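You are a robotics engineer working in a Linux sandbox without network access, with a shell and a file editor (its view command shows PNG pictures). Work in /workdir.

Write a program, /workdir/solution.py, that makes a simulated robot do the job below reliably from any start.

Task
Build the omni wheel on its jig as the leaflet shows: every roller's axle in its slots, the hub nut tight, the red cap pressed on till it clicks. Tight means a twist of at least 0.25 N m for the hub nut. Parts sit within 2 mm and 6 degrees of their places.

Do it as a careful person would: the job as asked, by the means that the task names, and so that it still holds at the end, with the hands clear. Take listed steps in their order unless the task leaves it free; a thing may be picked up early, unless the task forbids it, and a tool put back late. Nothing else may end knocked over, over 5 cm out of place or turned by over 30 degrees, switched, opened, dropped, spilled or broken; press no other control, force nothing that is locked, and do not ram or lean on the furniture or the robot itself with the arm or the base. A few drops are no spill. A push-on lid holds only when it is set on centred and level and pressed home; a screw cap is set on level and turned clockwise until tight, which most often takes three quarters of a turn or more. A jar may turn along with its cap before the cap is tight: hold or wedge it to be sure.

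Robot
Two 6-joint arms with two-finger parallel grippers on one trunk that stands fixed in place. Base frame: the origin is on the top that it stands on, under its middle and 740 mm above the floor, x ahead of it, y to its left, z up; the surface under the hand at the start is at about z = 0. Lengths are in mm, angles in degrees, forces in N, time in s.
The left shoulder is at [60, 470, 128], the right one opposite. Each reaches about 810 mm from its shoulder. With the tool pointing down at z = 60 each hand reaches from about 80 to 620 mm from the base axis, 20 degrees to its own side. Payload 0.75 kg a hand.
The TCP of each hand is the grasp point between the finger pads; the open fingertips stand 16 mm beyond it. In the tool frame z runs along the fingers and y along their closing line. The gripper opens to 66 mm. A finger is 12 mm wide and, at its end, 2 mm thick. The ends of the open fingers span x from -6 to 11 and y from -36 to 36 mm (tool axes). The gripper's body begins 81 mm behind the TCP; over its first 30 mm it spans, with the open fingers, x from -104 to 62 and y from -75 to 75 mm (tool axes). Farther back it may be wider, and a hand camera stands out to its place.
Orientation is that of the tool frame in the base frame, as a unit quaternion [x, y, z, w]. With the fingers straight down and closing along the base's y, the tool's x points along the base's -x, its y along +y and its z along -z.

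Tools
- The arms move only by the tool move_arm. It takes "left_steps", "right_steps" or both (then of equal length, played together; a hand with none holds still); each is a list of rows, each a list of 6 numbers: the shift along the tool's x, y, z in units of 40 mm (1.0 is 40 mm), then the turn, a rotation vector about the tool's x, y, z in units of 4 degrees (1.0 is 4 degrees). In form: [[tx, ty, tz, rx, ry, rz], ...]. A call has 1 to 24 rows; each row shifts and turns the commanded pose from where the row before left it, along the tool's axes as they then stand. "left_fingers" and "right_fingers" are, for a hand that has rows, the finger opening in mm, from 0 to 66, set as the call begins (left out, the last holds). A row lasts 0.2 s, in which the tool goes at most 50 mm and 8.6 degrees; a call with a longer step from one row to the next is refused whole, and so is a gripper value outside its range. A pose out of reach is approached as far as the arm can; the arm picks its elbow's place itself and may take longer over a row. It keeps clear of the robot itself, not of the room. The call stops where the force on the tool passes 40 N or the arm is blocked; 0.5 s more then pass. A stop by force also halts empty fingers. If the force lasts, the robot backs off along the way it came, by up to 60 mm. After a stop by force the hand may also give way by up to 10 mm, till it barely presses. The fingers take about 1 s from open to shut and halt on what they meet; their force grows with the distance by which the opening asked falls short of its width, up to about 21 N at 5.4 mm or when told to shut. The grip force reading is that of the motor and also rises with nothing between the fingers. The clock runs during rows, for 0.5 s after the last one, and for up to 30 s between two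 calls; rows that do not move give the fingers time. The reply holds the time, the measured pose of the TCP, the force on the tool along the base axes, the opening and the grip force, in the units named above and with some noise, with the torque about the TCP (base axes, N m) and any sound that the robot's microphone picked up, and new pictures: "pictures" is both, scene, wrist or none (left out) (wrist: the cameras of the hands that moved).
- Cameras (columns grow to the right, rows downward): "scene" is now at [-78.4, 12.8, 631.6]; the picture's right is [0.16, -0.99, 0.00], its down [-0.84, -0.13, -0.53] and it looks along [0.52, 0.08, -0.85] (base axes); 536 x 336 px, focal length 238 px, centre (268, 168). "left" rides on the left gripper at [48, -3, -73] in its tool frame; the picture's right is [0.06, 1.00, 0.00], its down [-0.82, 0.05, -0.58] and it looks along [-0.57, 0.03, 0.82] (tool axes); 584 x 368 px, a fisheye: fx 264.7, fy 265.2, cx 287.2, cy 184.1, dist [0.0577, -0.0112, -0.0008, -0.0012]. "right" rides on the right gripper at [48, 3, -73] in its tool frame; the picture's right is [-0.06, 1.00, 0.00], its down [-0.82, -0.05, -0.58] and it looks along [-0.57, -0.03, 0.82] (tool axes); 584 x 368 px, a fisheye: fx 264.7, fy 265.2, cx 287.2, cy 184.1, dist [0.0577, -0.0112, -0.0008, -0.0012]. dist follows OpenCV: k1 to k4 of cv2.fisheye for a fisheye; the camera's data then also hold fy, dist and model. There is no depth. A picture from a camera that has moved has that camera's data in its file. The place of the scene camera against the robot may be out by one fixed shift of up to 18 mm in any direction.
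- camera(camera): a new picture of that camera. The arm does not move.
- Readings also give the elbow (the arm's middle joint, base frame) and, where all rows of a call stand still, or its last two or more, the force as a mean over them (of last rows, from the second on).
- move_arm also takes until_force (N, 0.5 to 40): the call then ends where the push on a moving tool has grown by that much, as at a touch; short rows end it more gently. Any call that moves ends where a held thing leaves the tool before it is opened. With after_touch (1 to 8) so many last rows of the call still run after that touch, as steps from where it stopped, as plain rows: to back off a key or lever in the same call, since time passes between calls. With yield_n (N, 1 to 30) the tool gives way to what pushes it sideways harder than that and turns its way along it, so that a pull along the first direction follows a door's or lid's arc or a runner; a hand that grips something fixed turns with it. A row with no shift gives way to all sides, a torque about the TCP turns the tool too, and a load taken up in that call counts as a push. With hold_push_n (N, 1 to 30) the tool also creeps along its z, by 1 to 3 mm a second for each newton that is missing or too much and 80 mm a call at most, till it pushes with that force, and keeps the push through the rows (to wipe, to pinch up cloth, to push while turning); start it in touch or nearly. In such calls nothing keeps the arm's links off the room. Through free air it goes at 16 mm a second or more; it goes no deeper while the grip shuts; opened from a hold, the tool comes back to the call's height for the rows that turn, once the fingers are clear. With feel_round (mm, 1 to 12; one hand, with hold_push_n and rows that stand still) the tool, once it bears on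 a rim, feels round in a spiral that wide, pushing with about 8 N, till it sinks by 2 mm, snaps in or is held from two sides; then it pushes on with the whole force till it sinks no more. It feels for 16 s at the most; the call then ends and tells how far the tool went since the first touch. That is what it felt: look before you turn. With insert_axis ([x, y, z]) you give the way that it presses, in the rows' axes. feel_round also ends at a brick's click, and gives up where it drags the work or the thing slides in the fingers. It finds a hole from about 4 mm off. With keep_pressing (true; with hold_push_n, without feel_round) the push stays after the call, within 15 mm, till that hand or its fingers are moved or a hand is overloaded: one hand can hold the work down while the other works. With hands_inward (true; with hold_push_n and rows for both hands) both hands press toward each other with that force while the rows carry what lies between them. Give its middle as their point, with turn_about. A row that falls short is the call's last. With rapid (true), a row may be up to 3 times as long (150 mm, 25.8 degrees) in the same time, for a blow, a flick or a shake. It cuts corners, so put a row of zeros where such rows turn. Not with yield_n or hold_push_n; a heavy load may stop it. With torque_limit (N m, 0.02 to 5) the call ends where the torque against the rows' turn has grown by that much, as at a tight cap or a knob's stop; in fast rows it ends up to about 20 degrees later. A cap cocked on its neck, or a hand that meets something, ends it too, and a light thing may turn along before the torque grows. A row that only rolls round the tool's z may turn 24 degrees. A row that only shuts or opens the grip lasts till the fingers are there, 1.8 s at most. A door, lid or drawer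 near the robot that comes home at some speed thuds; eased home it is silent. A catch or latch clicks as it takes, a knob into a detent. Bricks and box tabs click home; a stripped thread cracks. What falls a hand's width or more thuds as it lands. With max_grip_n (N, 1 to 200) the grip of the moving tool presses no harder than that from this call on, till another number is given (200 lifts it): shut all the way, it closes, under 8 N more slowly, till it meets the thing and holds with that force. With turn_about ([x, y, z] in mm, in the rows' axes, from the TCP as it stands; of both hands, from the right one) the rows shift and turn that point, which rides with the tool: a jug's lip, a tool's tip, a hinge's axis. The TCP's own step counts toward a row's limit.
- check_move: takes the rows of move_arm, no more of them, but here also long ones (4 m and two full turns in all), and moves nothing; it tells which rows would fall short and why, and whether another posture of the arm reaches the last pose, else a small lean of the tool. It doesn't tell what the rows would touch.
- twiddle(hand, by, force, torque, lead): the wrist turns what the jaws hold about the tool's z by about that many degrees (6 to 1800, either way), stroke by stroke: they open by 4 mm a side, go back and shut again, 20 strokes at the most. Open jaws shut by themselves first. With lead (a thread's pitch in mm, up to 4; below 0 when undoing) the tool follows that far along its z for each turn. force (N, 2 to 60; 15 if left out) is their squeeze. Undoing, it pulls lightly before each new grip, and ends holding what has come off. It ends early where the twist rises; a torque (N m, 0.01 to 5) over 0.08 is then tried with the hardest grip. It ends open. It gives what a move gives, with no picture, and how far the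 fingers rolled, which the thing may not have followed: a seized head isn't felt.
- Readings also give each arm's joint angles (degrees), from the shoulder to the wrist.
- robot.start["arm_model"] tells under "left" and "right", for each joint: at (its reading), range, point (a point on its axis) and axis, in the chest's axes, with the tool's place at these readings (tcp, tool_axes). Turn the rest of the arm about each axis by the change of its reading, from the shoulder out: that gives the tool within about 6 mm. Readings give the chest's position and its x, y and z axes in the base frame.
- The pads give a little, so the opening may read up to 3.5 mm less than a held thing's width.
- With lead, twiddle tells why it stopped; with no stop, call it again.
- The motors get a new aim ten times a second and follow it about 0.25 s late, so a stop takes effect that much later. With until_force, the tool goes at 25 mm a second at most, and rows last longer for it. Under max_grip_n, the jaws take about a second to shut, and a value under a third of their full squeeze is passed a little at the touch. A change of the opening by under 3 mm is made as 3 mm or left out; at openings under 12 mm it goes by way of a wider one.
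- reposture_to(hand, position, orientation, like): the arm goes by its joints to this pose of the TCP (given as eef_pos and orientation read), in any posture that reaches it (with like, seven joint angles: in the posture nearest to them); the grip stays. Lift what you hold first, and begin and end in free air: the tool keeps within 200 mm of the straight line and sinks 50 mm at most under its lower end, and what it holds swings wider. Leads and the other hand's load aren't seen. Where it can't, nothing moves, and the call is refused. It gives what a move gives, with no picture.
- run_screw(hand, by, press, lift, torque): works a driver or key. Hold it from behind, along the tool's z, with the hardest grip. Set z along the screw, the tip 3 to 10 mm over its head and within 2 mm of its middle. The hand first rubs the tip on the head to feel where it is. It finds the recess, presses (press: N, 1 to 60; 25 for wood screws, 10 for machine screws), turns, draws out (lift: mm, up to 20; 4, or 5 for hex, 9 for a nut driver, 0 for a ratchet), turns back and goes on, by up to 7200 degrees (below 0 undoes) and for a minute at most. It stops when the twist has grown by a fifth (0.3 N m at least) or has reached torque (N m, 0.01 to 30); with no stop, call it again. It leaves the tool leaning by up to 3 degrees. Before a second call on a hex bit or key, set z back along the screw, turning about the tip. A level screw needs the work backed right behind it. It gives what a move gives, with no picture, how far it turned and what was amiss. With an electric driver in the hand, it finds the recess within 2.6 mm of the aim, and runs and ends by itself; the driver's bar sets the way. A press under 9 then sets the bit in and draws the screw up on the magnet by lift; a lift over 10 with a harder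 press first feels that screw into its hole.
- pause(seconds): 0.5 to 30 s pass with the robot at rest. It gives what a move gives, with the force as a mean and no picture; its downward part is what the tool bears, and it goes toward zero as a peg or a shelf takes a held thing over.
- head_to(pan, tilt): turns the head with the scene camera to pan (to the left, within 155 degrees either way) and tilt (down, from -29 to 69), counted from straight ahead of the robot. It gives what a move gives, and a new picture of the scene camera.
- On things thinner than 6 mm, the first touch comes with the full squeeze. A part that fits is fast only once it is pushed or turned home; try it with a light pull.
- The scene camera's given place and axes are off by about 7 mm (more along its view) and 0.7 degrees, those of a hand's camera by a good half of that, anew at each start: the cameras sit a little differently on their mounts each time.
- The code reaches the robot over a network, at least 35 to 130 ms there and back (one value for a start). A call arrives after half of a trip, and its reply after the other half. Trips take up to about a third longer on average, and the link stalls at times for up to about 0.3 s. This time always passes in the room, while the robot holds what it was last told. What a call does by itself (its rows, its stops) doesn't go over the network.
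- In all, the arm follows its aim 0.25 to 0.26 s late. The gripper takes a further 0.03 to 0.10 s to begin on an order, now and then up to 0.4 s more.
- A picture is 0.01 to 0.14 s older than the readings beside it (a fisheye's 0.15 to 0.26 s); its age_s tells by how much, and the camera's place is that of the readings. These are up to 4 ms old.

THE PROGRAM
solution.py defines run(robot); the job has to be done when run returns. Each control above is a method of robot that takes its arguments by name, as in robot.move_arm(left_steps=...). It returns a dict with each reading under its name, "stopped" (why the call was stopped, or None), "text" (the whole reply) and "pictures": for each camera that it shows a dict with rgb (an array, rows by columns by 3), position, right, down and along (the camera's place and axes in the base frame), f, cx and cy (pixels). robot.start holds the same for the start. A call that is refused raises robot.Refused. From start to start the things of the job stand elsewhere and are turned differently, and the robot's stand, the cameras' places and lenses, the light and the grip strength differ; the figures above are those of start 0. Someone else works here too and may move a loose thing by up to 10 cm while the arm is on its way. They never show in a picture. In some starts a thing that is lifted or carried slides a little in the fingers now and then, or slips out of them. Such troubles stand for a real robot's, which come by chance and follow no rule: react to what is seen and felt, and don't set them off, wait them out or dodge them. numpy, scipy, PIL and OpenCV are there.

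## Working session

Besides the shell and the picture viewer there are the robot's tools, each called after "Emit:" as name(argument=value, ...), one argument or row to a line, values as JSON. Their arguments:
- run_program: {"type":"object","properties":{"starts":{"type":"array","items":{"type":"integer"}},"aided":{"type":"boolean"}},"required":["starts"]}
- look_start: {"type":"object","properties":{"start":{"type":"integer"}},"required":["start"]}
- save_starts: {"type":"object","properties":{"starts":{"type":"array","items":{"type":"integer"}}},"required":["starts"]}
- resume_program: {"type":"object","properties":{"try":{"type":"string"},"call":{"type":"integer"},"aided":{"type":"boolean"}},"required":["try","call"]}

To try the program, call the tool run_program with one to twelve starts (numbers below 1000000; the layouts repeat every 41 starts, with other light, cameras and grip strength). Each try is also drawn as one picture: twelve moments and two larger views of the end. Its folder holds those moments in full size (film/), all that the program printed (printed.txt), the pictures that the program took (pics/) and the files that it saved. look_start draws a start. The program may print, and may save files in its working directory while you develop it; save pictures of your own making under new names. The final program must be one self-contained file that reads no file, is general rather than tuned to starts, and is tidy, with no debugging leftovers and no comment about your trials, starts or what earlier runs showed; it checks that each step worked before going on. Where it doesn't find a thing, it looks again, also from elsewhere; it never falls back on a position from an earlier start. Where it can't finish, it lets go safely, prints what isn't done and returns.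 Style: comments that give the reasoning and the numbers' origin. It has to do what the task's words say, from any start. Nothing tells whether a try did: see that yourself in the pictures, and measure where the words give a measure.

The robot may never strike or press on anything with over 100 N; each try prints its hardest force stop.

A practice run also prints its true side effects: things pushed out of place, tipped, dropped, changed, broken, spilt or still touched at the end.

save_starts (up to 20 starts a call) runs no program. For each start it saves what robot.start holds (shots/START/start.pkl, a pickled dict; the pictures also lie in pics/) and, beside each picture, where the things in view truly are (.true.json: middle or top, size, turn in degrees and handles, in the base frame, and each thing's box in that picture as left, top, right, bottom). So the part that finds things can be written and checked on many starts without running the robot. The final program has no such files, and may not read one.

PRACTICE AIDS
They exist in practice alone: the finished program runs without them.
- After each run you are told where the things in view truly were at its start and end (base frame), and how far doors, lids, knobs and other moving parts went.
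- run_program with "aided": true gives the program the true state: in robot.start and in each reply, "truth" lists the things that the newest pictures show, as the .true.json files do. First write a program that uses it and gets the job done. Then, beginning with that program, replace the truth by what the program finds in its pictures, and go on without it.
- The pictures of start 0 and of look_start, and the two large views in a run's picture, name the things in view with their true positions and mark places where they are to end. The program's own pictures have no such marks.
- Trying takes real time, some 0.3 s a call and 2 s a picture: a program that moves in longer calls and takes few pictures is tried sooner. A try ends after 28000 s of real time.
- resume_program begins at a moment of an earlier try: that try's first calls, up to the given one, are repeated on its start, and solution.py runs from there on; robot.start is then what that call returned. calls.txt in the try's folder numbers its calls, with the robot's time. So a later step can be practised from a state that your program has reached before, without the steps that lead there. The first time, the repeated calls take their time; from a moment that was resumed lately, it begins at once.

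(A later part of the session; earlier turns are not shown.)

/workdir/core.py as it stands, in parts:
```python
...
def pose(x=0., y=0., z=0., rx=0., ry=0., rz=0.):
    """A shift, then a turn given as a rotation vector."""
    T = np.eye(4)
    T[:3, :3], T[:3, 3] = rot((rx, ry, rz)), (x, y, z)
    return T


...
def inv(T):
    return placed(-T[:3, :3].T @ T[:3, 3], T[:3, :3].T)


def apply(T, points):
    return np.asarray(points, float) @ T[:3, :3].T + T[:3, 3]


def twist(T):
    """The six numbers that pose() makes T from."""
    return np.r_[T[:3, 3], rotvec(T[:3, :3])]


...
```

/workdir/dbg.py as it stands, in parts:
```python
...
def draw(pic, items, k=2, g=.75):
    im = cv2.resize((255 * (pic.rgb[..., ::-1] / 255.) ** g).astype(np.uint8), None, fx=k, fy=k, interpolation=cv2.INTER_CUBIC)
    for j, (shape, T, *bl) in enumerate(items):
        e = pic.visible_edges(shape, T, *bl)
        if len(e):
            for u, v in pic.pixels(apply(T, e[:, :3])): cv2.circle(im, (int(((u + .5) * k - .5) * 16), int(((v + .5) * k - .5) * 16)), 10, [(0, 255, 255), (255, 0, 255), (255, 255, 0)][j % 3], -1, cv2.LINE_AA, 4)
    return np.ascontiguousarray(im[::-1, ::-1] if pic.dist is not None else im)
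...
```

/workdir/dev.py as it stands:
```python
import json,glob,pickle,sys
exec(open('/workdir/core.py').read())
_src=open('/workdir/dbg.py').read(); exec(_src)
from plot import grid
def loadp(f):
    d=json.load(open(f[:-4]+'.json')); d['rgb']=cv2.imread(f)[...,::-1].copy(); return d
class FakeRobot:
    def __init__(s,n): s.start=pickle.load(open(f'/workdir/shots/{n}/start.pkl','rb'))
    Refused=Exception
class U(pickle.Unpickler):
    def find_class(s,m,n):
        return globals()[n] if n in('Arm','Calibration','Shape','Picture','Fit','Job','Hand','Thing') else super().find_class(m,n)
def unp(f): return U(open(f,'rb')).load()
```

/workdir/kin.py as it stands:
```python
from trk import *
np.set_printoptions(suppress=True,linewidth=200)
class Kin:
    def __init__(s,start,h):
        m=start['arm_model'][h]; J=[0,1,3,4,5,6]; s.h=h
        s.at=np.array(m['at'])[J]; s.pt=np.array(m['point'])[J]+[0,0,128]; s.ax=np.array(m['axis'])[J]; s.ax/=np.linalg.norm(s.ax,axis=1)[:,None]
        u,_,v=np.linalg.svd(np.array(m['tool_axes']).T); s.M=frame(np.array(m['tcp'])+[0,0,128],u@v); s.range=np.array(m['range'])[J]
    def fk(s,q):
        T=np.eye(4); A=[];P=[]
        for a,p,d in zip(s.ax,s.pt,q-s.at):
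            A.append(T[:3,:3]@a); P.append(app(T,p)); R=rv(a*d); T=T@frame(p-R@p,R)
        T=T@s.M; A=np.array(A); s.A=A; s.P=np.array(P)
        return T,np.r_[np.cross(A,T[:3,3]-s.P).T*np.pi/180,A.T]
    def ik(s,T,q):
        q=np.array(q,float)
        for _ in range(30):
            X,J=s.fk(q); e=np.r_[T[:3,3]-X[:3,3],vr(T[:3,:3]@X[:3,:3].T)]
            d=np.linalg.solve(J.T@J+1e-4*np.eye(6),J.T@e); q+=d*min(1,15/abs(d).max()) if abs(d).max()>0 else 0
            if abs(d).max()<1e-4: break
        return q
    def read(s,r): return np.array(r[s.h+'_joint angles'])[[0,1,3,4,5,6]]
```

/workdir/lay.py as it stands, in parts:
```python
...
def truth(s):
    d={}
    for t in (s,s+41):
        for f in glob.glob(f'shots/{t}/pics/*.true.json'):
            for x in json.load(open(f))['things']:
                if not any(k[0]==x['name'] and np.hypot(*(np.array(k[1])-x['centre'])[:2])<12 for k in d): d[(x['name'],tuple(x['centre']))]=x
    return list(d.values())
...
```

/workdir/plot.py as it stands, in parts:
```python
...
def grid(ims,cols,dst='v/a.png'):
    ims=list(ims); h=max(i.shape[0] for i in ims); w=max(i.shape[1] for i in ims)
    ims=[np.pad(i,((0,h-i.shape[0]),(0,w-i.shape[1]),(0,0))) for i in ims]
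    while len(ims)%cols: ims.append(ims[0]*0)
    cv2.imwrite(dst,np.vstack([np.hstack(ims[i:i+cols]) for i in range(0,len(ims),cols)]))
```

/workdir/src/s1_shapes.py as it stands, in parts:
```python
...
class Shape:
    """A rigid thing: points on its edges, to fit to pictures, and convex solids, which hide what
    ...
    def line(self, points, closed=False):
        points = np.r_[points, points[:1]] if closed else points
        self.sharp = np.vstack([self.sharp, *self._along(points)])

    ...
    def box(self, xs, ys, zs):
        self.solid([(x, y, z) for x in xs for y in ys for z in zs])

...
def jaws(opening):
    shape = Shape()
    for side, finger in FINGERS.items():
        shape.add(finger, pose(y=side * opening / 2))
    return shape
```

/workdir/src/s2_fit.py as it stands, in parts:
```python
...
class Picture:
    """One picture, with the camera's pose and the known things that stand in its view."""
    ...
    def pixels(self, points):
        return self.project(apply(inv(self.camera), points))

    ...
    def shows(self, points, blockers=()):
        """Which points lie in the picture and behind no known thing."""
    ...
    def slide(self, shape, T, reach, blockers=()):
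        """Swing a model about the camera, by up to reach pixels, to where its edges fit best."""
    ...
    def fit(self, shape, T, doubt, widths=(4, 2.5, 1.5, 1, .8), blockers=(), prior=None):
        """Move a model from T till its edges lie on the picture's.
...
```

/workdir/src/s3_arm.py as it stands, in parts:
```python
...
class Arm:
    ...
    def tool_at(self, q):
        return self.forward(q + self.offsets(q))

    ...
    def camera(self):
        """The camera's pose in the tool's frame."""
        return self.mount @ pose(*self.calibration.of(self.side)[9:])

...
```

Emit:
run_program(
  starts=[3,7,8,10,13,18,25,32,33,15],
  aided=true,
)

```text
start 3: the program ran to its end; ended at 102 s after 49 calls; force stops 0; side effects: none; picture: runs/020_start3/film.png
truly, at the start (base frame, mm): rubber roller middle [131.0, -4.0, 12.0], turned -180.0 degrees; rubber roller middle [192.0, 55.0, 12.0], turned 144.0 degrees; rubber roller middle [472.0, 238.0, 12.0], turned 60.0 degrees; rubber roller middle [331.0, 225.0, 12.0], turned 0.0 degrees; rubber roller middle [121.0, 122.0, 12.0], turned 98.0 degrees; rubber roller middle [366.0, -144.0, 12.0], turned 62.0 degrees; rubber roller middle [275.0, -227.0, 16.0], turned 32.0 degrees; rubber roller middle [368.0, -235.0, 12.0], turned -140.0 degrees; rubber roller middle [390.0, -416.0, 12.0], turned 132.0 degrees; rubber roller middle [367.0, 12.0, 12.0], turned -53.0 degrees; middle plate middle [174.0, 305.0, 18.0], turned -75.0 degrees; cover plate middle [237.0, -474.0, 9.0], turned 120.0 degrees; hub nut middle [139.0, -81.0, 6.0], turned -14.0 degrees; thread cap middle [406.0, 241.0, 7.0], turned -9.0 degrees; roller rack middle [290.0, 120.0, 10.0], turned -90.0 degrees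; hub plate middle [248.0, -50.0, 66.0], turned -90.0 degrees
truly, at the end (base frame, mm): rubber roller middle [131.0, -4.0, 12.0], turned -180.0 degrees; rubber roller middle [192.0, 55.0, 12.0], turned 144.0 degrees; rubber roller middle [472.0, 238.0, 12.0], turned 60.0 degrees; rubber roller middle [331.0, 225.0, 12.0], turned 0.0 degrees; rubber roller middle [121.0, 122.0, 12.0], turned 98.0 degrees; rubber roller middle [366.0, -144.0, 12.0], turned 62.0 degrees; rubber roller middle [275.0, -227.0, 16.0], turned 32.0 degrees; rubber roller middle [368.0, -235.0, 12.0], turned -140.0 degrees; rubber roller middle [390.0, -416.0, 12.0], turned 132.0 degrees; rubber roller middle [367.0, 12.0, 12.0], turned -53.0 degrees; middle plate middle [174.0, 305.0, 18.0], turned -75.0 degrees; cover plate middle [237.0, -474.0, 9.0], turned 120.0 degrees; hub nut middle [139.0, -81.0, 6.0], turned -14.0 degrees; thread cap middle [406.0, 241.0, 7.0], turned -9.0 degrees; roller rack middle [196.0, -262.0, 10.0], turned -70.0 degrees; roller rack middle [290.0, 120.0, 10.0], turned -90.0 degrees

start 7: the program ran to its end; ended at 109 s after 52 calls; force stops 0; side effects: none; picture: runs/020_start7/film.png
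truly, at the start (base frame, mm): rubber roller middle [377.0, 245.0, 12.0], turned -12.0 degrees; rubber roller middle [389.0, -39.0, 12.0], turned -87.0 degrees; rubber roller middle [395.0, 388.0, 12.0], turned 72.0 degrees; rubber roller middle [473.0, 373.0, 12.0], turned 112.0 degrees; rubber roller middle [227.0, 249.0, 12.0], turned 62.0 degrees; rubber roller middle [569.0, -264.0, 12.0], turned 8.0 degrees; rubber roller middle [417.0, 88.0, 12.0], turned 48.0 degrees; rubber roller middle [151.0, -55.0, 12.0], turned -93.0 degrees; rubber roller middle [185.0, 30.0, 12.0], turned -38.0 degrees; rubber roller middle [466.0, -299.0, 12.0], turned 134.0 degrees; middle plate middle [266.0, 406.0, 18.0], turned -166.0 degrees; cover plate middle [205.0, -357.0, 9.0], turned 175.0 degrees; hub nut middle [169.0, -226.0, 6.0], turned 64.0 degrees; thread cap middle [432.0, -63.0, 7.0], turned 32.0 degrees; roller rack middle [340.0, 170.0, 10.0], turned -90.0 degrees; hub plate middle [298.0, 0.0, 66.0], turned -90.0 degrees
truly, at the end (base frame, mm): rubber roller middle [377.0, 245.0, 12.0], turned -12.0 degrees; rubber roller middle [389.0, -39.0, 12.0], turned -87.0 degrees; rubber roller middle [395.0, 388.0, 12.0], turned 72.0 degrees; rubber roller middle [473.0, 373.0, 12.0], turned 112.0 degrees; rubber roller middle [227.0, 249.0, 12.0], turned 62.0 degrees; rubber roller middle [569.0, -264.0, 12.0], turned 8.0 degrees; rubber roller middle [417.0, 88.0, 12.0], turned 48.0 degrees; rubber roller middle [151.0, -55.0, 12.0], turned -93.0 degrees; rubber roller middle [185.0, 30.0, 12.0], turned -38.0 degrees; rubber roller middle [466.0, -299.0, 12.0], turned 134.0 degrees; middle plate middle [266.0, 406.0, 18.0], turned -166.0 degrees; cover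 plate middle [205.0, -357.0, 9.0], turned 175.0 degrees; hub nut middle [169.0, -226.0, 6.0], turned 64.0 degrees; thread cap middle [432.0, -63.0, 7.0], turned 32.0 degrees; roller rack middle [340.0, -170.0, 10.0], turned -90.0 degrees; roller rack middle [340.0, 170.0, 10.0], turned -90.0 degrees

start 8: the program ran to its end; ended at 102 s after 50 calls; force stops 0; side effects: none; picture: runs/020_start8/film.png
truly, at the start (base frame, mm): rubber roller middle [547.0, 318.0, 12.0], turned -49.0 degrees; rubber roller middle [173.0, 298.0, 12.0], turned 69.0 degrees; rubber roller middle [272.0, 157.0, 12.0], turned -55.0 degrees; rubber roller middle [193.0, 7.0, 12.0], turned 137.0 degrees; rubber roller middle [63.0, 102.0, 12.0], turned 23.0 degrees; rubber roller middle [406.0, 80.0, 12.0], turned 108.0 degrees; rubber roller middle [116.0, 17.0, 12.0], turned -178.0 degrees; rubber roller middle [442.0, -1.0, 12.0], turned 134.0 degrees; rubber roller middle [173.0, -71.0, 12.0], turned 99.0 degrees; rubber roller middle [317.0, -179.0, 12.0], turned -152.0 degrees; middle plate middle [320.0, 363.0, 18.0], turned -92.0 degrees; cover plate middle [119.0, -285.0, 9.0], turned -113.0 degrees; hub nut middle [298.0, -46.0, 6.0], turned -104.0 degrees; thread cap middle [363.0, -35.0, 7.0], turned -131.0 degrees; hub plate middle [298.0, 50.0, 66.0], turned -90.0 degrees; roller rack middle [340.0, -120.0, 10.0], turned -90.0 degrees
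truly, at the end (base frame, mm): rubber roller middle [547.0, 318.0, 12.0], turned -49.0 degrees; rubber roller middle [173.0, 298.0, 12.0], turned 69.0 degrees; rubber roller middle [272.0, 157.0, 12.0], turned -55.0 degrees; rubber roller middle [193.0, 7.0, 12.0], turned 137.0 degrees; rubber roller middle [63.0, 102.0, 12.0], turned 23.0 degrees; rubber roller middle [406.0, 80.0, 12.0], turned 108.0 degrees; rubber roller middle [116.0, 17.0, 12.0], turned -178.0 degrees; rubber roller middle [442.0, -1.0, 12.0], turned 134.0 degrees; rubber roller middle [173.0, -71.0, 12.0], turned 99.0 degrees; rubber roller middle [317.0, -179.0, 12.0], turned -152.0 degrees; middle plate middle [320.0, 363.0, 18.0], turned -92.0 degrees; cover plate middle [119.0, -285.0, 9.0], turned -113.0 degrees; hub nut middle [298.0, -46.0, 6.0], turned -104.0 degrees; thread cap middle [363.0, -35.0, 7.0], turned -131.0 degrees; roller rack middle [340.0, 220.0, 10.0], turned -90.0 degrees; roller rack middle [340.0, -120.0, 10.0], turned -90.0 degrees

start 10: the program crashed; ended at 11 s after 5 calls; force stops 0; side effects: none; picture: runs/020_start10/film.png
truly, at the start (base frame, mm): rubber roller middle [411.0, 253.0, 12.0], turned 110.0 degrees; rubber roller middle [138.0, -18.0, 12.0], turned -72.0 degrees; rubber roller middle [191.0, 91.0, 12.0], turned -152.0 degrees; rubber roller middle [357.0, 175.0, 16.0], turned 171.0 degrees; rubber roller middle [104.0, 197.0, 12.0], turned -83.0 degrees; rubber roller middle [307.0, -224.0, 12.0], turned 12.0 degrees; rubber roller middle [193.0, -39.0, 12.0], turned 95.0 degrees; rubber roller middle [414.0, -14.0, 12.0], turned -54.0 degrees; rubber roller middle [48.0, -95.0, 12.0], turned -28.0 degrees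; rubber roller middle [401.0, -83.0, 12.0], turned -28.0 degrees; middle plate middle [332.0, 379.0, 18.0], turned 110.0 degrees; cover plate middle [166.0, -306.0, 9.0], turned 176.0 degrees; hub nut middle [542.0, -325.0, 6.0], turned -91.0 degrees; thread cap middle [519.0, 343.0, 7.0], turned -144.0 degrees; roller rack middle [340.0, -170.0, 10.0], turned -90.0 degrees; roller rack middle [340.0, 170.0, 10.0], turned -90.0 degrees
truly, at the end (base frame, mm): rubber roller middle [411.0, 253.0, 12.0], turned 110.0 degrees; rubber roller middle [138.0, -18.0, 12.0], turned -72.0 degrees; rubber roller middle [191.0, 91.0, 12.0], turned -152.0 degrees; rubber roller middle [357.0, 175.0, 16.0], turned 171.0 degrees; rubber roller middle [104.0, 197.0, 12.0], turned -83.0 degrees; rubber roller middle [307.0, -224.0, 12.0], turned 12.0 degrees; rubber roller middle [193.0, -39.0, 12.0], turned 95.0 degrees; rubber roller middle [414.0, -14.0, 12.0], turned -54.0 degrees; rubber roller middle [48.0, -95.0, 12.0], turned -28.0 degrees; rubber roller middle [401.0, -83.0, 12.0], turned -28.0 degrees; middle plate middle [332.0, 379.0, 18.0], turned 110.0 degrees; cover plate middle [166.0, -306.0, 9.0], turned 176.0 degrees; hub nut middle [542.0, -325.0, 6.0], turned -91.0 degrees; thread cap middle [519.0, 343.0, 7.0], turned -144.0 degrees; roller rack middle [340.0, -170.0, 10.0], turned -90.0 degrees; roller rack middle [340.0, 170.0, 10.0], turned -90.0 degrees
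Traceback (most recent call last):
  File "solution.py", line 874, in run
    hub={t['name']:t for t in truths[0]+truths[1]}['hub plate']; cal.state[30:]=hub['centre'][0]+2,hub['centre'][1],180
        ~~~~~~~~~~~~~~~~~~~~~~~~~~~~~~~~~~~~~~~~~~^^^^^^^^^^^^^
KeyError: 'hub plate'

start 13: the program ran to its end; ended at 104 s after 52 calls; force stops 0; side effects: none; picture: runs/020_start13/film.png
truly, at the start (base frame, mm): rubber roller middle [392.0, 382.0, 12.0], turned 148.0 degrees; rubber roller middle [136.0, 64.0, 12.0], turned -128.0 degrees; rubber roller middle [102.0, 172.0, 12.0], turned -126.0 degrees; rubber roller middle [375.0, 103.0, 12.0], turned -180.0 degrees; rubber roller middle [395.0, 256.0, 12.0], turned -77.0 degrees; rubber roller middle [163.0, -43.0, 12.0], turned 141.0 degrees; rubber roller middle [426.0, -38.0, 12.0], turned -69.0 degrees; rubber roller middle [194.0, -167.0, 13.0], turned 22.0 degrees; rubber roller middle [275.0, -279.0, 12.0], turned 71.0 degrees; rubber roller middle [342.0, -283.0, 12.0], turned 20.0 degrees; middle plate middle [215.0, 370.0, 18.0], turned 167.0 degrees; cover plate middle [170.0, -333.0, 9.0], turned 6.0 degrees; hub nut middle [440.0, -252.0, 6.0], turned 110.0 degrees; thread cap middle [491.0, 234.0, 7.0], turned -111.0 degrees; hub plate middle [298.0, 0.0, 66.0], turned -90.0 degrees; roller rack middle [340.0, 170.0, 10.0], turned -90.0 degrees
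truly, at the end (base frame, mm): rubber roller middle [392.0, 382.0, 12.0], turned 148.0 degrees; rubber roller middle [136.0, 64.0, 12.0], turned -128.0 degrees; rubber roller middle [102.0, 172.0, 12.0], turned -126.0 degrees; rubber roller middle [375.0, 103.0, 12.0], turned -180.0 degrees; rubber roller middle [395.0, 256.0, 12.0], turned -77.0 degrees; rubber roller middle [163.0, -43.0, 12.0], turned 141.0 degrees; rubber roller middle [426.0, -38.0, 12.0], turned -69.0 degrees; rubber roller middle [194.0, -167.0, 13.0], turned 22.0 degrees; rubber roller middle [275.0, -279.0, 12.0], turned 71.0 degrees; rubber roller middle [342.0, -283.0, 12.0], turned 20.0 degrees; middle plate middle [215.0, 370.0, 18.0], turned 167.0 degrees; cover plate middle [170.0, -333.0, 9.0], turned 6.0 degrees; hub nut middle [440.0, -252.0, 6.0], turned 110.0 degrees; thread cap middle [491.0, 234.0, 7.0], turned -111.0 degrees; roller rack middle [328.0, -170.0, 10.0], turned -89.0 degrees; roller rack middle [340.0, 170.0, 10.0], turned -90.0 degrees

start 18: the program ran to its end; ended at 105 s after 50 calls; force stops 0; side effects: none; picture: runs/020_start18/film.png
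truly, at the start (base frame, mm): rubber roller middle [115.0, 26.0, 12.0], turned 94.0 degrees; rubber roller middle [422.0, 190.0, 12.0], turned -168.0 degrees; rubber roller middle [193.0, 40.0, 12.0], turned -92.0 degrees; rubber roller middle [191.0, 171.0, 12.0], turned -31.0 degrees; rubber roller middle [426.0, 60.0, 12.0], turned 24.0 degrees; rubber roller middle [267.0, -180.0, 12.0], turned -94.0 degrees; rubber roller middle [162.0, -41.0, 12.0], turned -167.0 degrees; rubber roller middle [259.0, -18.0, 12.0], turned -155.0 degrees; rubber roller middle [141.0, -133.0, 12.0], turned -51.0 degrees; rubber roller middle [323.0, -193.0, 12.0], turned 145.0 degrees; middle plate middle [382.0, 546.0, 18.0], turned 153.0 degrees; cover plate middle [261.0, -320.0, 9.0], turned -113.0 degrees; hub nut middle [433.0, -230.0, 6.0], turned 176.0 degrees; thread cap middle [364.0, 96.0, 7.0], turned -165.0 degrees; hub plate middle [298.0, 100.0, 66.0], turned -90.0 degrees; roller rack middle [340.0, -70.0, 10.0], turned -90.0 degrees
truly, at the end (base frame, mm): rubber roller middle [115.0, 26.0, 12.0], turned 94.0 degrees; rubber roller middle [422.0, 190.0, 12.0], turned -168.0 degrees; rubber roller middle [193.0, 40.0, 12.0], turned -92.0 degrees; rubber roller middle [191.0, 171.0, 12.0], turned -31.0 degrees; rubber roller middle [426.0, 60.0, 12.0], turned 24.0 degrees; rubber roller middle [267.0, -180.0, 12.0], turned -94.0 degrees; rubber roller middle [162.0, -41.0, 12.0], turned -167.0 degrees; rubber roller middle [259.0, -18.0, 12.0], turned -155.0 degrees; rubber roller middle [141.0, -133.0, 12.0], turned -51.0 degrees; rubber roller middle [323.0, -193.0, 12.0], turned 145.0 degrees; middle plate middle [382.0, 546.0, 18.0], turned 153.0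 degrees; cover plate middle [261.0, -320.0, 9.0], turned -113.0 degrees; hub nut middle [433.0, -230.0, 6.0], turned 176.0 degrees; thread cap middle [364.0, 96.0, 7.0], turned -165.0 degrees; roller rack middle [340.0, 270.0, 10.0], turned -90.0 degrees; hub plate middle [298.0, 100.0, 66.0], turned -90.0 degrees

start 25: the program ran to its end; ended at 106 s after 52 calls; force stops 0; side effects: none; picture: runs/020_start25/film.png
truly, at the start (base frame, mm): rubber roller middle [93.0, -12.0, 12.0], turned 165.0 degrees; rubber roller middle [111.0, -151.0, 12.0], turned -10.0 degrees; rubber roller middle [314.0, 224.0, 12.0], turned -66.0 degrees; rubber roller middle [370.0, -15.0, 12.0], turned -47.0 degrees; rubber roller middle [246.0, 216.0, 12.0], turned 70.0 degrees; rubber roller middle [334.0, -151.0, 12.0], turned 176.0 degrees; rubber roller middle [390.0, -88.0, 12.0], turned 64.0 degrees; rubber roller middle [-16.0, -127.0, 12.0], turned -139.0 degrees; rubber roller middle [112.0, -278.0, 12.0], turned -100.0 degrees; rubber roller middle [349.0, 49.0, 12.0], turned -17.0 degrees; middle plate middle [462.0, 342.0, 18.0], turned 73.0 degrees; cover plate middle [243.0, -411.0, 9.0], turned 128.0 degrees; hub nut middle [420.0, -319.0, 6.0], turned -8.0 degrees; thread cap middle [121.0, 203.0, 7.0], turned -123.0 degrees; roller rack middle [290.0, -220.0, 10.0], turned -90.0 degrees; hub plate middle [248.0, -50.0, 66.0], turned -90.0 degrees
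truly, at the end (base frame, mm): rubber roller middle [93.0, -12.0, 12.0], turned 165.0 degrees; rubber roller middle [111.0, -151.0, 12.0], turned -10.0 degrees; rubber roller middle [314.0, 224.0, 12.0], turned -66.0 degrees; rubber roller middle [370.0, -15.0, 12.0], turned -47.0 degrees; rubber roller middle [246.0, 216.0, 12.0], turned 70.0 degrees; rubber roller middle [334.0, -151.0, 12.0], turned 176.0 degrees; rubber roller middle [390.0, -88.0, 12.0], turned 64.0 degrees; rubber roller middle [-16.0, -127.0, 12.0], turned -139.0 degrees; rubber roller middle [112.0, -278.0, 12.0], turned -100.0 degrees; rubber roller middle [349.0, 49.0, 12.0], turned -17.0 degrees; middle plate middle [462.0, 342.0, 18.0], turned 73.0 degrees; cover plate middle [243.0, -411.0, 9.0], turned 128.0 degrees; hub nut middle [420.0, -319.0, 6.0], turned -8.0 degrees; thread cap middle [121.0, 203.0, 7.0], turned -123.0 degrees; roller rack middle [290.0, -220.0, 10.0], turned -90.0 degrees; roller rack middle [290.0, 120.0, 10.0], turned -90.0 degrees

start 32: the program ran to its end; ended at 107 s after 53 calls; force stops 0; side effects: none; picture: runs/020_start32/film.png
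truly, at the start (base frame, mm): rubber roller middle [149.0, 192.0, 12.0], turned 174.0 degrees; rubber roller middle [431.0, 65.0, 12.0], turned 132.0 degrees; rubber roller middle [507.0, 328.0, 12.0], turned -69.0 degrees; rubber roller middle [421.0, 276.0, 12.0], turned -58.0 degrees; rubber roller middle [296.0, 96.0, 12.0], turned -160.0 degrees; rubber roller middle [164.0, 29.0, 12.0], turned 24.0 degrees; rubber roller middle [414.0, -273.0, 12.0], turned -106.0 degrees; rubber roller middle [194.0, -294.0, 12.0], turned 177.0 degrees; rubber roller middle [188.0, -41.0, 12.0], turned -6.0 degrees; rubber roller middle [457.0, -60.0, 12.0], turned -151.0 degrees; middle plate middle [255.0, 398.0, 18.0], turned -23.0 degrees; cover plate middle [387.0, -390.0, 9.0], turned 95.0 degrees; hub nut middle [324.0, -266.0, 6.0], turned 177.0 degrees; thread cap middle [391.0, -6.0, 7.0], turned -104.0 degrees; hub plate middle [298.0, 0.0, 66.0], turned -90.0 degrees; roller rack middle [340.0, 170.0, 10.0], turned -90.0 degrees
truly, at the end (base frame, mm): rubber roller middle [149.0, 192.0, 12.0], turned 174.0 degrees; rubber roller middle [431.0, 65.0, 12.0], turned 132.0 degrees; rubber roller middle [507.0, 328.0, 12.0], turned -69.0 degrees; rubber roller middle [421.0, 276.0, 12.0], turned -58.0 degrees; rubber roller middle [296.0, 96.0, 12.0], turned -160.0 degrees; rubber roller middle [164.0, 29.0, 12.0], turned 24.0 degrees; rubber roller middle [414.0, -273.0, 12.0], turned -106.0 degrees; rubber roller middle [194.0, -294.0, 12.0], turned 177.0 degrees; rubber roller middle [188.0, -41.0, 12.0], turned -6.0 degrees; rubber roller middle [457.0, -60.0, 12.0], turned -151.0 degrees; middle plate middle [255.0, 398.0, 18.0], turned -23.0 degrees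; cover plate middle [387.0, -390.0, 9.0], turned 95.0 degrees; hub nut middle [324.0, -266.0, 6.0], turned 177.0 degrees; thread cap middle [391.0, -6.0, 7.0], turned -104.0 degrees; roller rack middle [340.0, -170.0, 10.0], turned -90.0 degrees; roller rack middle [340.0, 170.0, 10.0], turned -90.0 degrees

start 33: the program ran to its end; ended at 105 s after 51 calls; force stops 0; side effects: none; picture: runs/020_start33/film.png
truly, at the start (base frame, mm): rubber roller middle [155.0, 267.0, 12.0], turned -94.0 degrees; rubber roller middle [518.0, 375.0, 12.0], turned -104.0 degrees; rubber roller middle [133.0, 76.0, 12.0], turned 64.0 degrees; rubber roller middle [423.0, 353.0, 12.0], turned 165.0 degrees; rubber roller middle [440.0, 108.0, 12.0], turned 118.0 degrees; rubber roller middle [411.0, 181.0, 12.0], turned 103.0 degrees; rubber roller middle [446.0, 20.0, 12.0], turned 92.0 degrees; rubber roller middle [228.0, 1.0, 12.0], turned -166.0 degrees; rubber roller middle [515.0, -182.0, 12.0], turned -140.0 degrees; rubber roller middle [388.0, -179.0, 12.0], turned -38.0 degrees; middle plate middle [246.0, 469.0, 18.0], turned -33.0 degrees; cover plate middle [107.0, -180.0, 9.0], turned 92.0 degrees; hub nut middle [309.0, -189.0, 6.0], turned -75.0 degrees; thread cap middle [370.0, 94.0, 7.0], turned 134.0 degrees; roller rack middle [340.0, -70.0, 10.0], turned -90.0 degrees; hub plate middle [298.0, 100.0, 66.0], turned -90.0 degrees
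truly, at the end (base frame, mm): rubber roller middle [155.0, 267.0, 12.0], turned -94.0 degrees; rubber roller middle [518.0, 375.0, 12.0], turned -104.0 degrees; rubber roller middle [133.0, 76.0, 12.0], turned 64.0 degrees; rubber roller middle [423.0, 353.0, 12.0], turned 165.0 degrees; rubber roller middle [440.0, 108.0, 12.0], turned 118.0 degrees; rubber roller middle [411.0, 181.0, 12.0], turned 103.0 degrees; rubber roller middle [446.0, 20.0, 12.0], turned 92.0 degrees; rubber roller middle [228.0, 1.0, 12.0], turned -166.0 degrees; rubber roller middle [515.0, -182.0, 12.0], turned -140.0 degrees; rubber roller middle [388.0, -179.0, 12.0], turned -38.0 degrees; middle plate middle [246.0, 469.0, 18.0], turned -33.0 degrees; cover plate middle [107.0, -180.0, 9.0], turned 92.0 degrees; hub nut middle [309.0, -189.0, 6.0], turned -75.0 degrees; thread cap middle [370.0, 94.0, 7.0], turned 134.0 degrees; roller rack middle [340.0, 270.0, 10.0], turned -90.0 degrees; hub plate middle [298.0, 100.0, 66.0], turned -90.0 degrees

start 15: the program ran to its end; ended at 103 s after 50 calls; force stops 0; side effects: none; picture: runs/020_start15/film.png
truly, at the start (base frame, mm): rubber roller middle [449.0, -12.0, 12.0], turned -104.0 degrees; rubber roller middle [439.0, -99.0, 12.0], turned 176.0 degrees; rubber roller middle [105.0, 39.0, 12.0], turned 122.0 degrees; rubber roller middle [363.0, 246.0, 12.0], turned -79.0 degrees; rubber roller middle [193.0, 41.0, 12.0], turned -169.0 degrees; rubber roller middle [97.0, -124.0, 12.0], turned -76.0 degrees; rubber roller middle [161.0, -73.0, 12.0], turned -149.0 degrees; rubber roller middle [388.0, -396.0, 12.0], turned 136.0 degrees; rubber roller middle [501.0, -299.0, 12.0], turned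 -126.0 degrees; rubber roller middle [358.0, -207.0, 16.0], turned -17.0 degrees; middle plate middle [226.0, 315.0, 18.0], turned 147.0 degrees; cover plate middle [271.0, -394.0, 9.0], turned -89.0 degrees; hub nut middle [418.0, -323.0, 6.0], turned 118.0 degrees; thread cap middle [82.0, 151.0, 7.0], turned 25.0 degrees; hub plate middle [298.0, -50.0, 66.0], turned -90.0 degrees; roller rack middle [343.0, -211.0, 10.0], turned -93.0 degrees
truly, at the end (base frame, mm): rubber roller middle [449.0, -12.0, 12.0], turned -104.0 degrees; rubber roller middle [439.0, -99.0, 12.0], turned 176.0 degrees; rubber roller middle [105.0, 39.0, 12.0], turned 122.0 degrees; rubber roller middle [363.0, 246.0, 12.0], turned -79.0 degrees; rubber roller middle [193.0, 41.0, 12.0], turned -169.0 degrees; rubber roller middle [97.0, -124.0, 12.0], turned -76.0 degrees; rubber roller middle [161.0, -73.0, 12.0], turned -149.0 degrees; rubber roller middle [388.0, -396.0, 12.0], turned 136.0 degrees; rubber roller middle [501.0, -299.0, 12.0], turned -126.0 degrees; rubber roller middle [358.0, -207.0, 16.0], turned -17.0 degrees; middle plate middle [226.0, 315.0, 18.0], turned 147.0 degrees; cover plate middle [271.0, -394.0, 9.0], turned -89.0 degrees; hub nut middle [418.0, -323.0, 6.0], turned 118.0 degrees; thread cap middle [82.0, 151.0, 7.0], turned 25.0 degrees; roller rack middle [343.0, -211.0, 10.0], turned -93.0 degrees; roller rack middle [340.0, 120.0, 10.0], turned -90.0 degrees
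```

```bash
cd /workdir && cat >> dev.py <<'EOF'
import lay
def survey(n):
    A,scene,views,truths=unp(glob.glob(f'/workdir/runs/02[01]_start{n}/views.pkl')[-1]); pics=[]
    for s,q,op,d in views:
        a=A[s]; T=a.tool_at(q); p=Picture(d,T@a.camera); p.blockers.append((jaws(op),T,1.2)); pics.append(p)
    tr={}
    for L in truths+[lay.truth(n)]:
        for x in L:
            if not any(k[0]==x['name'] and np.hypot(*(np.array(k[1])-x['centre'])[:2])<12 for k in tr): tr[(x['name'],tuple(x['centre']))]=x
    return A,Picture(scene),pics,list(tr.values())
STARTS=[3,7,8,13,15,18,25,32,33]
EOF
cat > t.py <<'EOF'
exec(open('dev.py').read())
for n in STARTS:
    A,scene,pics,tr=survey(n); print(n,A['left'].calibration.state[30:],[(t['centre'],t['size'],t['yaw'],t['tilt']) for t in tr if t['name'] in('leaflet',)],[t['centre'] for t in tr if t['name']=='hub plate'])
A,scene,pics,tr=survey(3)
grid([cv2.resize(i,None,fx=.85,fy=.85,interpolation=cv2.INTER_AREA) for i in [draw(scene,[],1,1)]+[draw(p,[],1,1) for p in pics[4:9]+pics[13:]+pics[:1]]],3)
EOF
rm -f v/a.png; python3 t.py; grep -h -v '^ hub 0.[78].*True' runs/020*/out.txt | cut -c1-150 | sort | uniq -c
```

```text
3 [250.7  -52.51 179.85] [([533.0, -31.0, 133.0], [420.0, 193.0, 265.0], -89.0, 0)] [[248.0, -50.0, 66.0]]
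7 [305.18  -1.61 179.86] [] [[298.0, 0.0, 66.0]]
8 [301.43  49.5  179.49] [] [[298.0, 50.0, 66.0]]
13 [308.92  -0.03 179.88] [] [[298.0, 0.0, 66.0]]
15 [307.43 -56.41 179.16] [] [[298.0, -50.0, 66.0]]
18 [294.08  97.8  179.82] [] [[298.0, 100.0, 66.0]]
25 [255.13 -47.7  180.38] [([549.0, -50.0, 133.0], [420.0, 193.0, 265.0], -90.0, 0)] [[248.0, -50.0, 66.0]]
32 [302.05   3.6  180.57] [] [[298.0, 0.0, 66.0]]
33 [299.25 101.95 180.53] [] [[298.0, 100.0, 66.0]]
      1  hub 0.91 268 [-1.04 14.44 -2.58  1.09 -0.32  0.62] True
      1  hub 0.91 458 [ 0.15 -0.45  0.67 -0.24  0.1   0.12] True
     18 True
```

View /workdir/v/a.png

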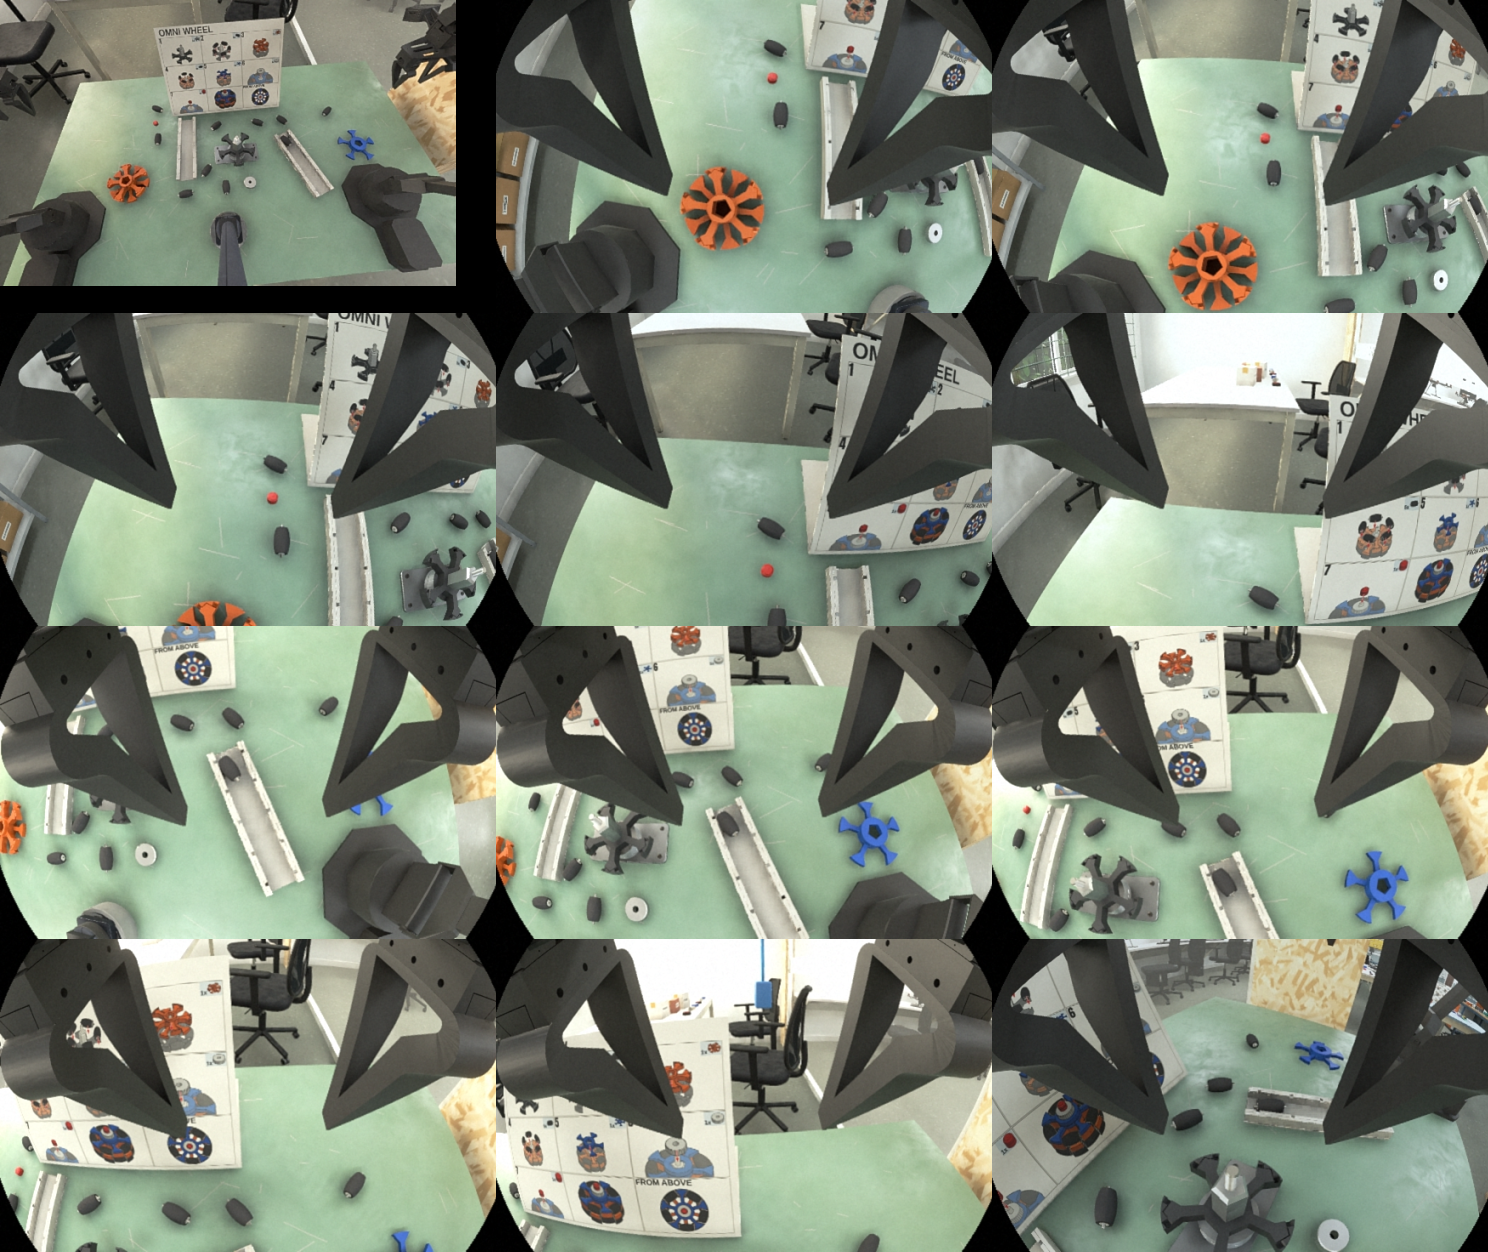

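```bash
cd /workdir && cat > t.py <<'EOF'
exec(open('dev.py').read())
def leaf(w,dx,h,z0):
    s=Shape(8); c=[(0,-w,z0),(0,w,z0),(dx,w,h),(dx,-w,h)]; s.line(c,closed=True); return s
res=[]
data=[(survey(3),pose(533-96.5,-31,rz=1)),(survey(25),pose(549-96.5,-50))]
for dx in (105,115,125,135,145):
  for h in (259,262,265,268):
    for z0 in (0,3,):
      S=leaf(210,dx,h,z0); sc=[]
      for (A,scene,pics,tr),X in data:
        for p in [scene]+[pics[k] for k in (0,6,7,9,15,16)]:
            f=p.fit(S,p.slide(S,X,16),(15,15,15,1,1,1),(8,4,2.5,1.5,1,.8)); sc.append((f.score*f.count,f.count))
      sc=np.array(sc); res.append((sc[:,0].sum()/sc[:,1].sum(),dx,h,z0))
res.sort(reverse=True); print(res[:6]); S=leaf(210,*res[0][1:]); ims=[]
for (A,scene,pics,tr),X in data:
    for p in [scene]+[pics[k] for k in (7,16)]:
        f=p.fit(S,p.slide(S,X,16),(15,15,15,1,1,1),(8,4,2.5,1.5,1,.8)); print(f.score,twist(inv(X)@f.pose)); ims.append(draw(p,[(S,f.pose)],1,1))
grid(ims,3)
EOF
rm -f v/a.png; python3 t.py
```

```text
[(np.float64(0.8714335526324878), 145, 268, 3), (np.float64(0.867555831254394), 145, 265, 3), (np.float64(0.8621674092047857), 145, 262, 0), (np.float64(0.860472230864744), 145, 259, 3), (np.float64(0.8602069262116013), 145, 268, 0), (np.float64(0.8599865938907483), 145, 265, 0)]
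0.977794885635376 [-10.85 -20.63  -5.51  -1.24   0.78  -1.16]
0.8526082038879395 [ 3.68 -4.76  4.5  -0.56  0.11 -0.66]
0.833646297454834 [ 3.64 -4.23  0.2  -0.28 -0.13 -0.75]
0.8233869671821594 [ 11.49   1.91 -13.27  -0.41   0.42   0.14]
0.9241817593574524 [ 4.51  3.06  3.22 -0.66  0.51  0.26]
0.8786966800689697 [12.34  5.17  1.33  0.55 -0.56  0.87]
```

View /workdir/v/a.png

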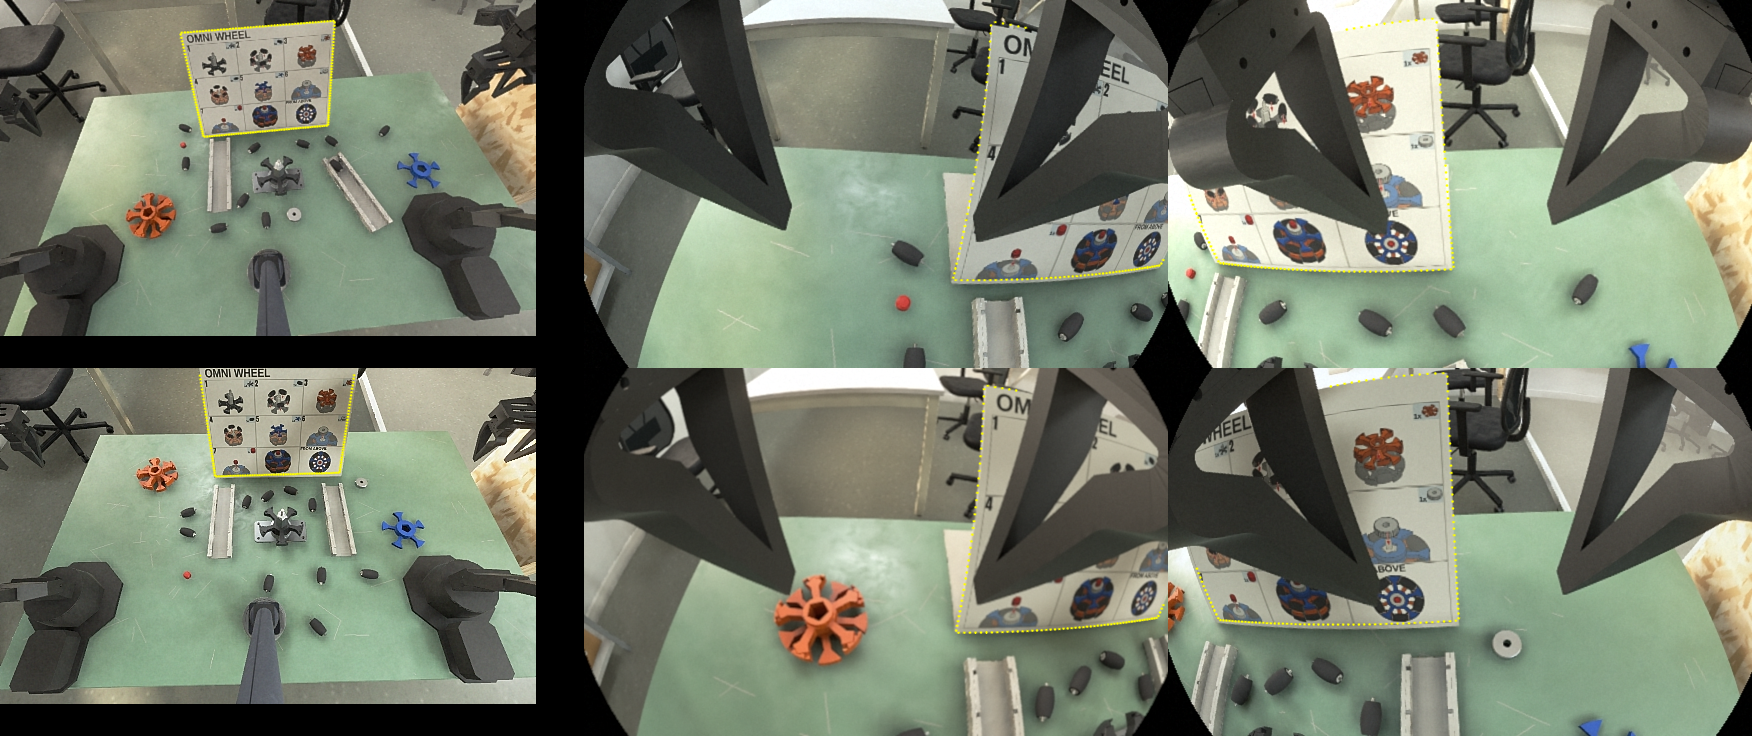

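```bash
cd /workdir && cat > t.py <<'EOF'
exec(open('dev.py').read())
def rack(yi,fl,h):
    s=Shape(4)
    for m in (1,-1):
        for y,z in ((32,0),(32,h),(yi,h),(yi,fl)): s.line([(-122,m*y,z),(122,m*y,z)])
        s.line([(m*122,y,z) for y,z in((-32,0),(-32,h),(-yi,h),(-yi,fl),(yi,fl),(yi,h),(32,h),(32,0))],closed=True)
        s.box((-122,122),(m*yi,m*32),(0,h))
    s.box((-122,122),(-32,32),(0,fl)); return s
data=[]
for n in (3,7,25,32):
    A,scene,pics,tr=survey(n)
    for t in tr:
        if t['name']=='roller rack':
            X=pose(*t['centre'][:2],rz=t['yaw']+90)
            for p in pics:
                S=rack(22,4,20)
                if p.shows(apply(X,S.sharp[:,:3])).mean()>.6 and np.linalg.norm(p.camera[:3,3]-X[:3,3])<380:
                    f=p.fit(S,p.slide(S,X,12),(8,8,3,1,1,2)); data.append((p,f.pose))
print(len(data))
for yi in (19,20,21,22,23,24):
    S=rack(yi,4,20); print(yi,np.mean([p.fit(S,X,(3,3,3,1,1,1)).score for p,X in data]))
S=rack(21,4,20); ims=[]
for p,X in data[:40:7]:
    f=p.fit(S,X,(3,3,3,1,1,1)); im=draw(p,[(S,f.pose)],3,1.5); u,v=p.pixels(X[:3,3]); u,v=int((583-u)*3),int((367-v)*3); im=np.pad(im,((300,300),(300,300),(0,0))); ims.append(im[v:v+600,u+60:u+540])
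grid(ims,3)
EOF
rm -f v/a.png; python3 t.py
```

```text
35
19 0.7070619063717979
20 0.8455974749156407
21 0.8743027882916586
22 0.871866398198264
23 0.7838040564741408
24 0.6784849831036159
```

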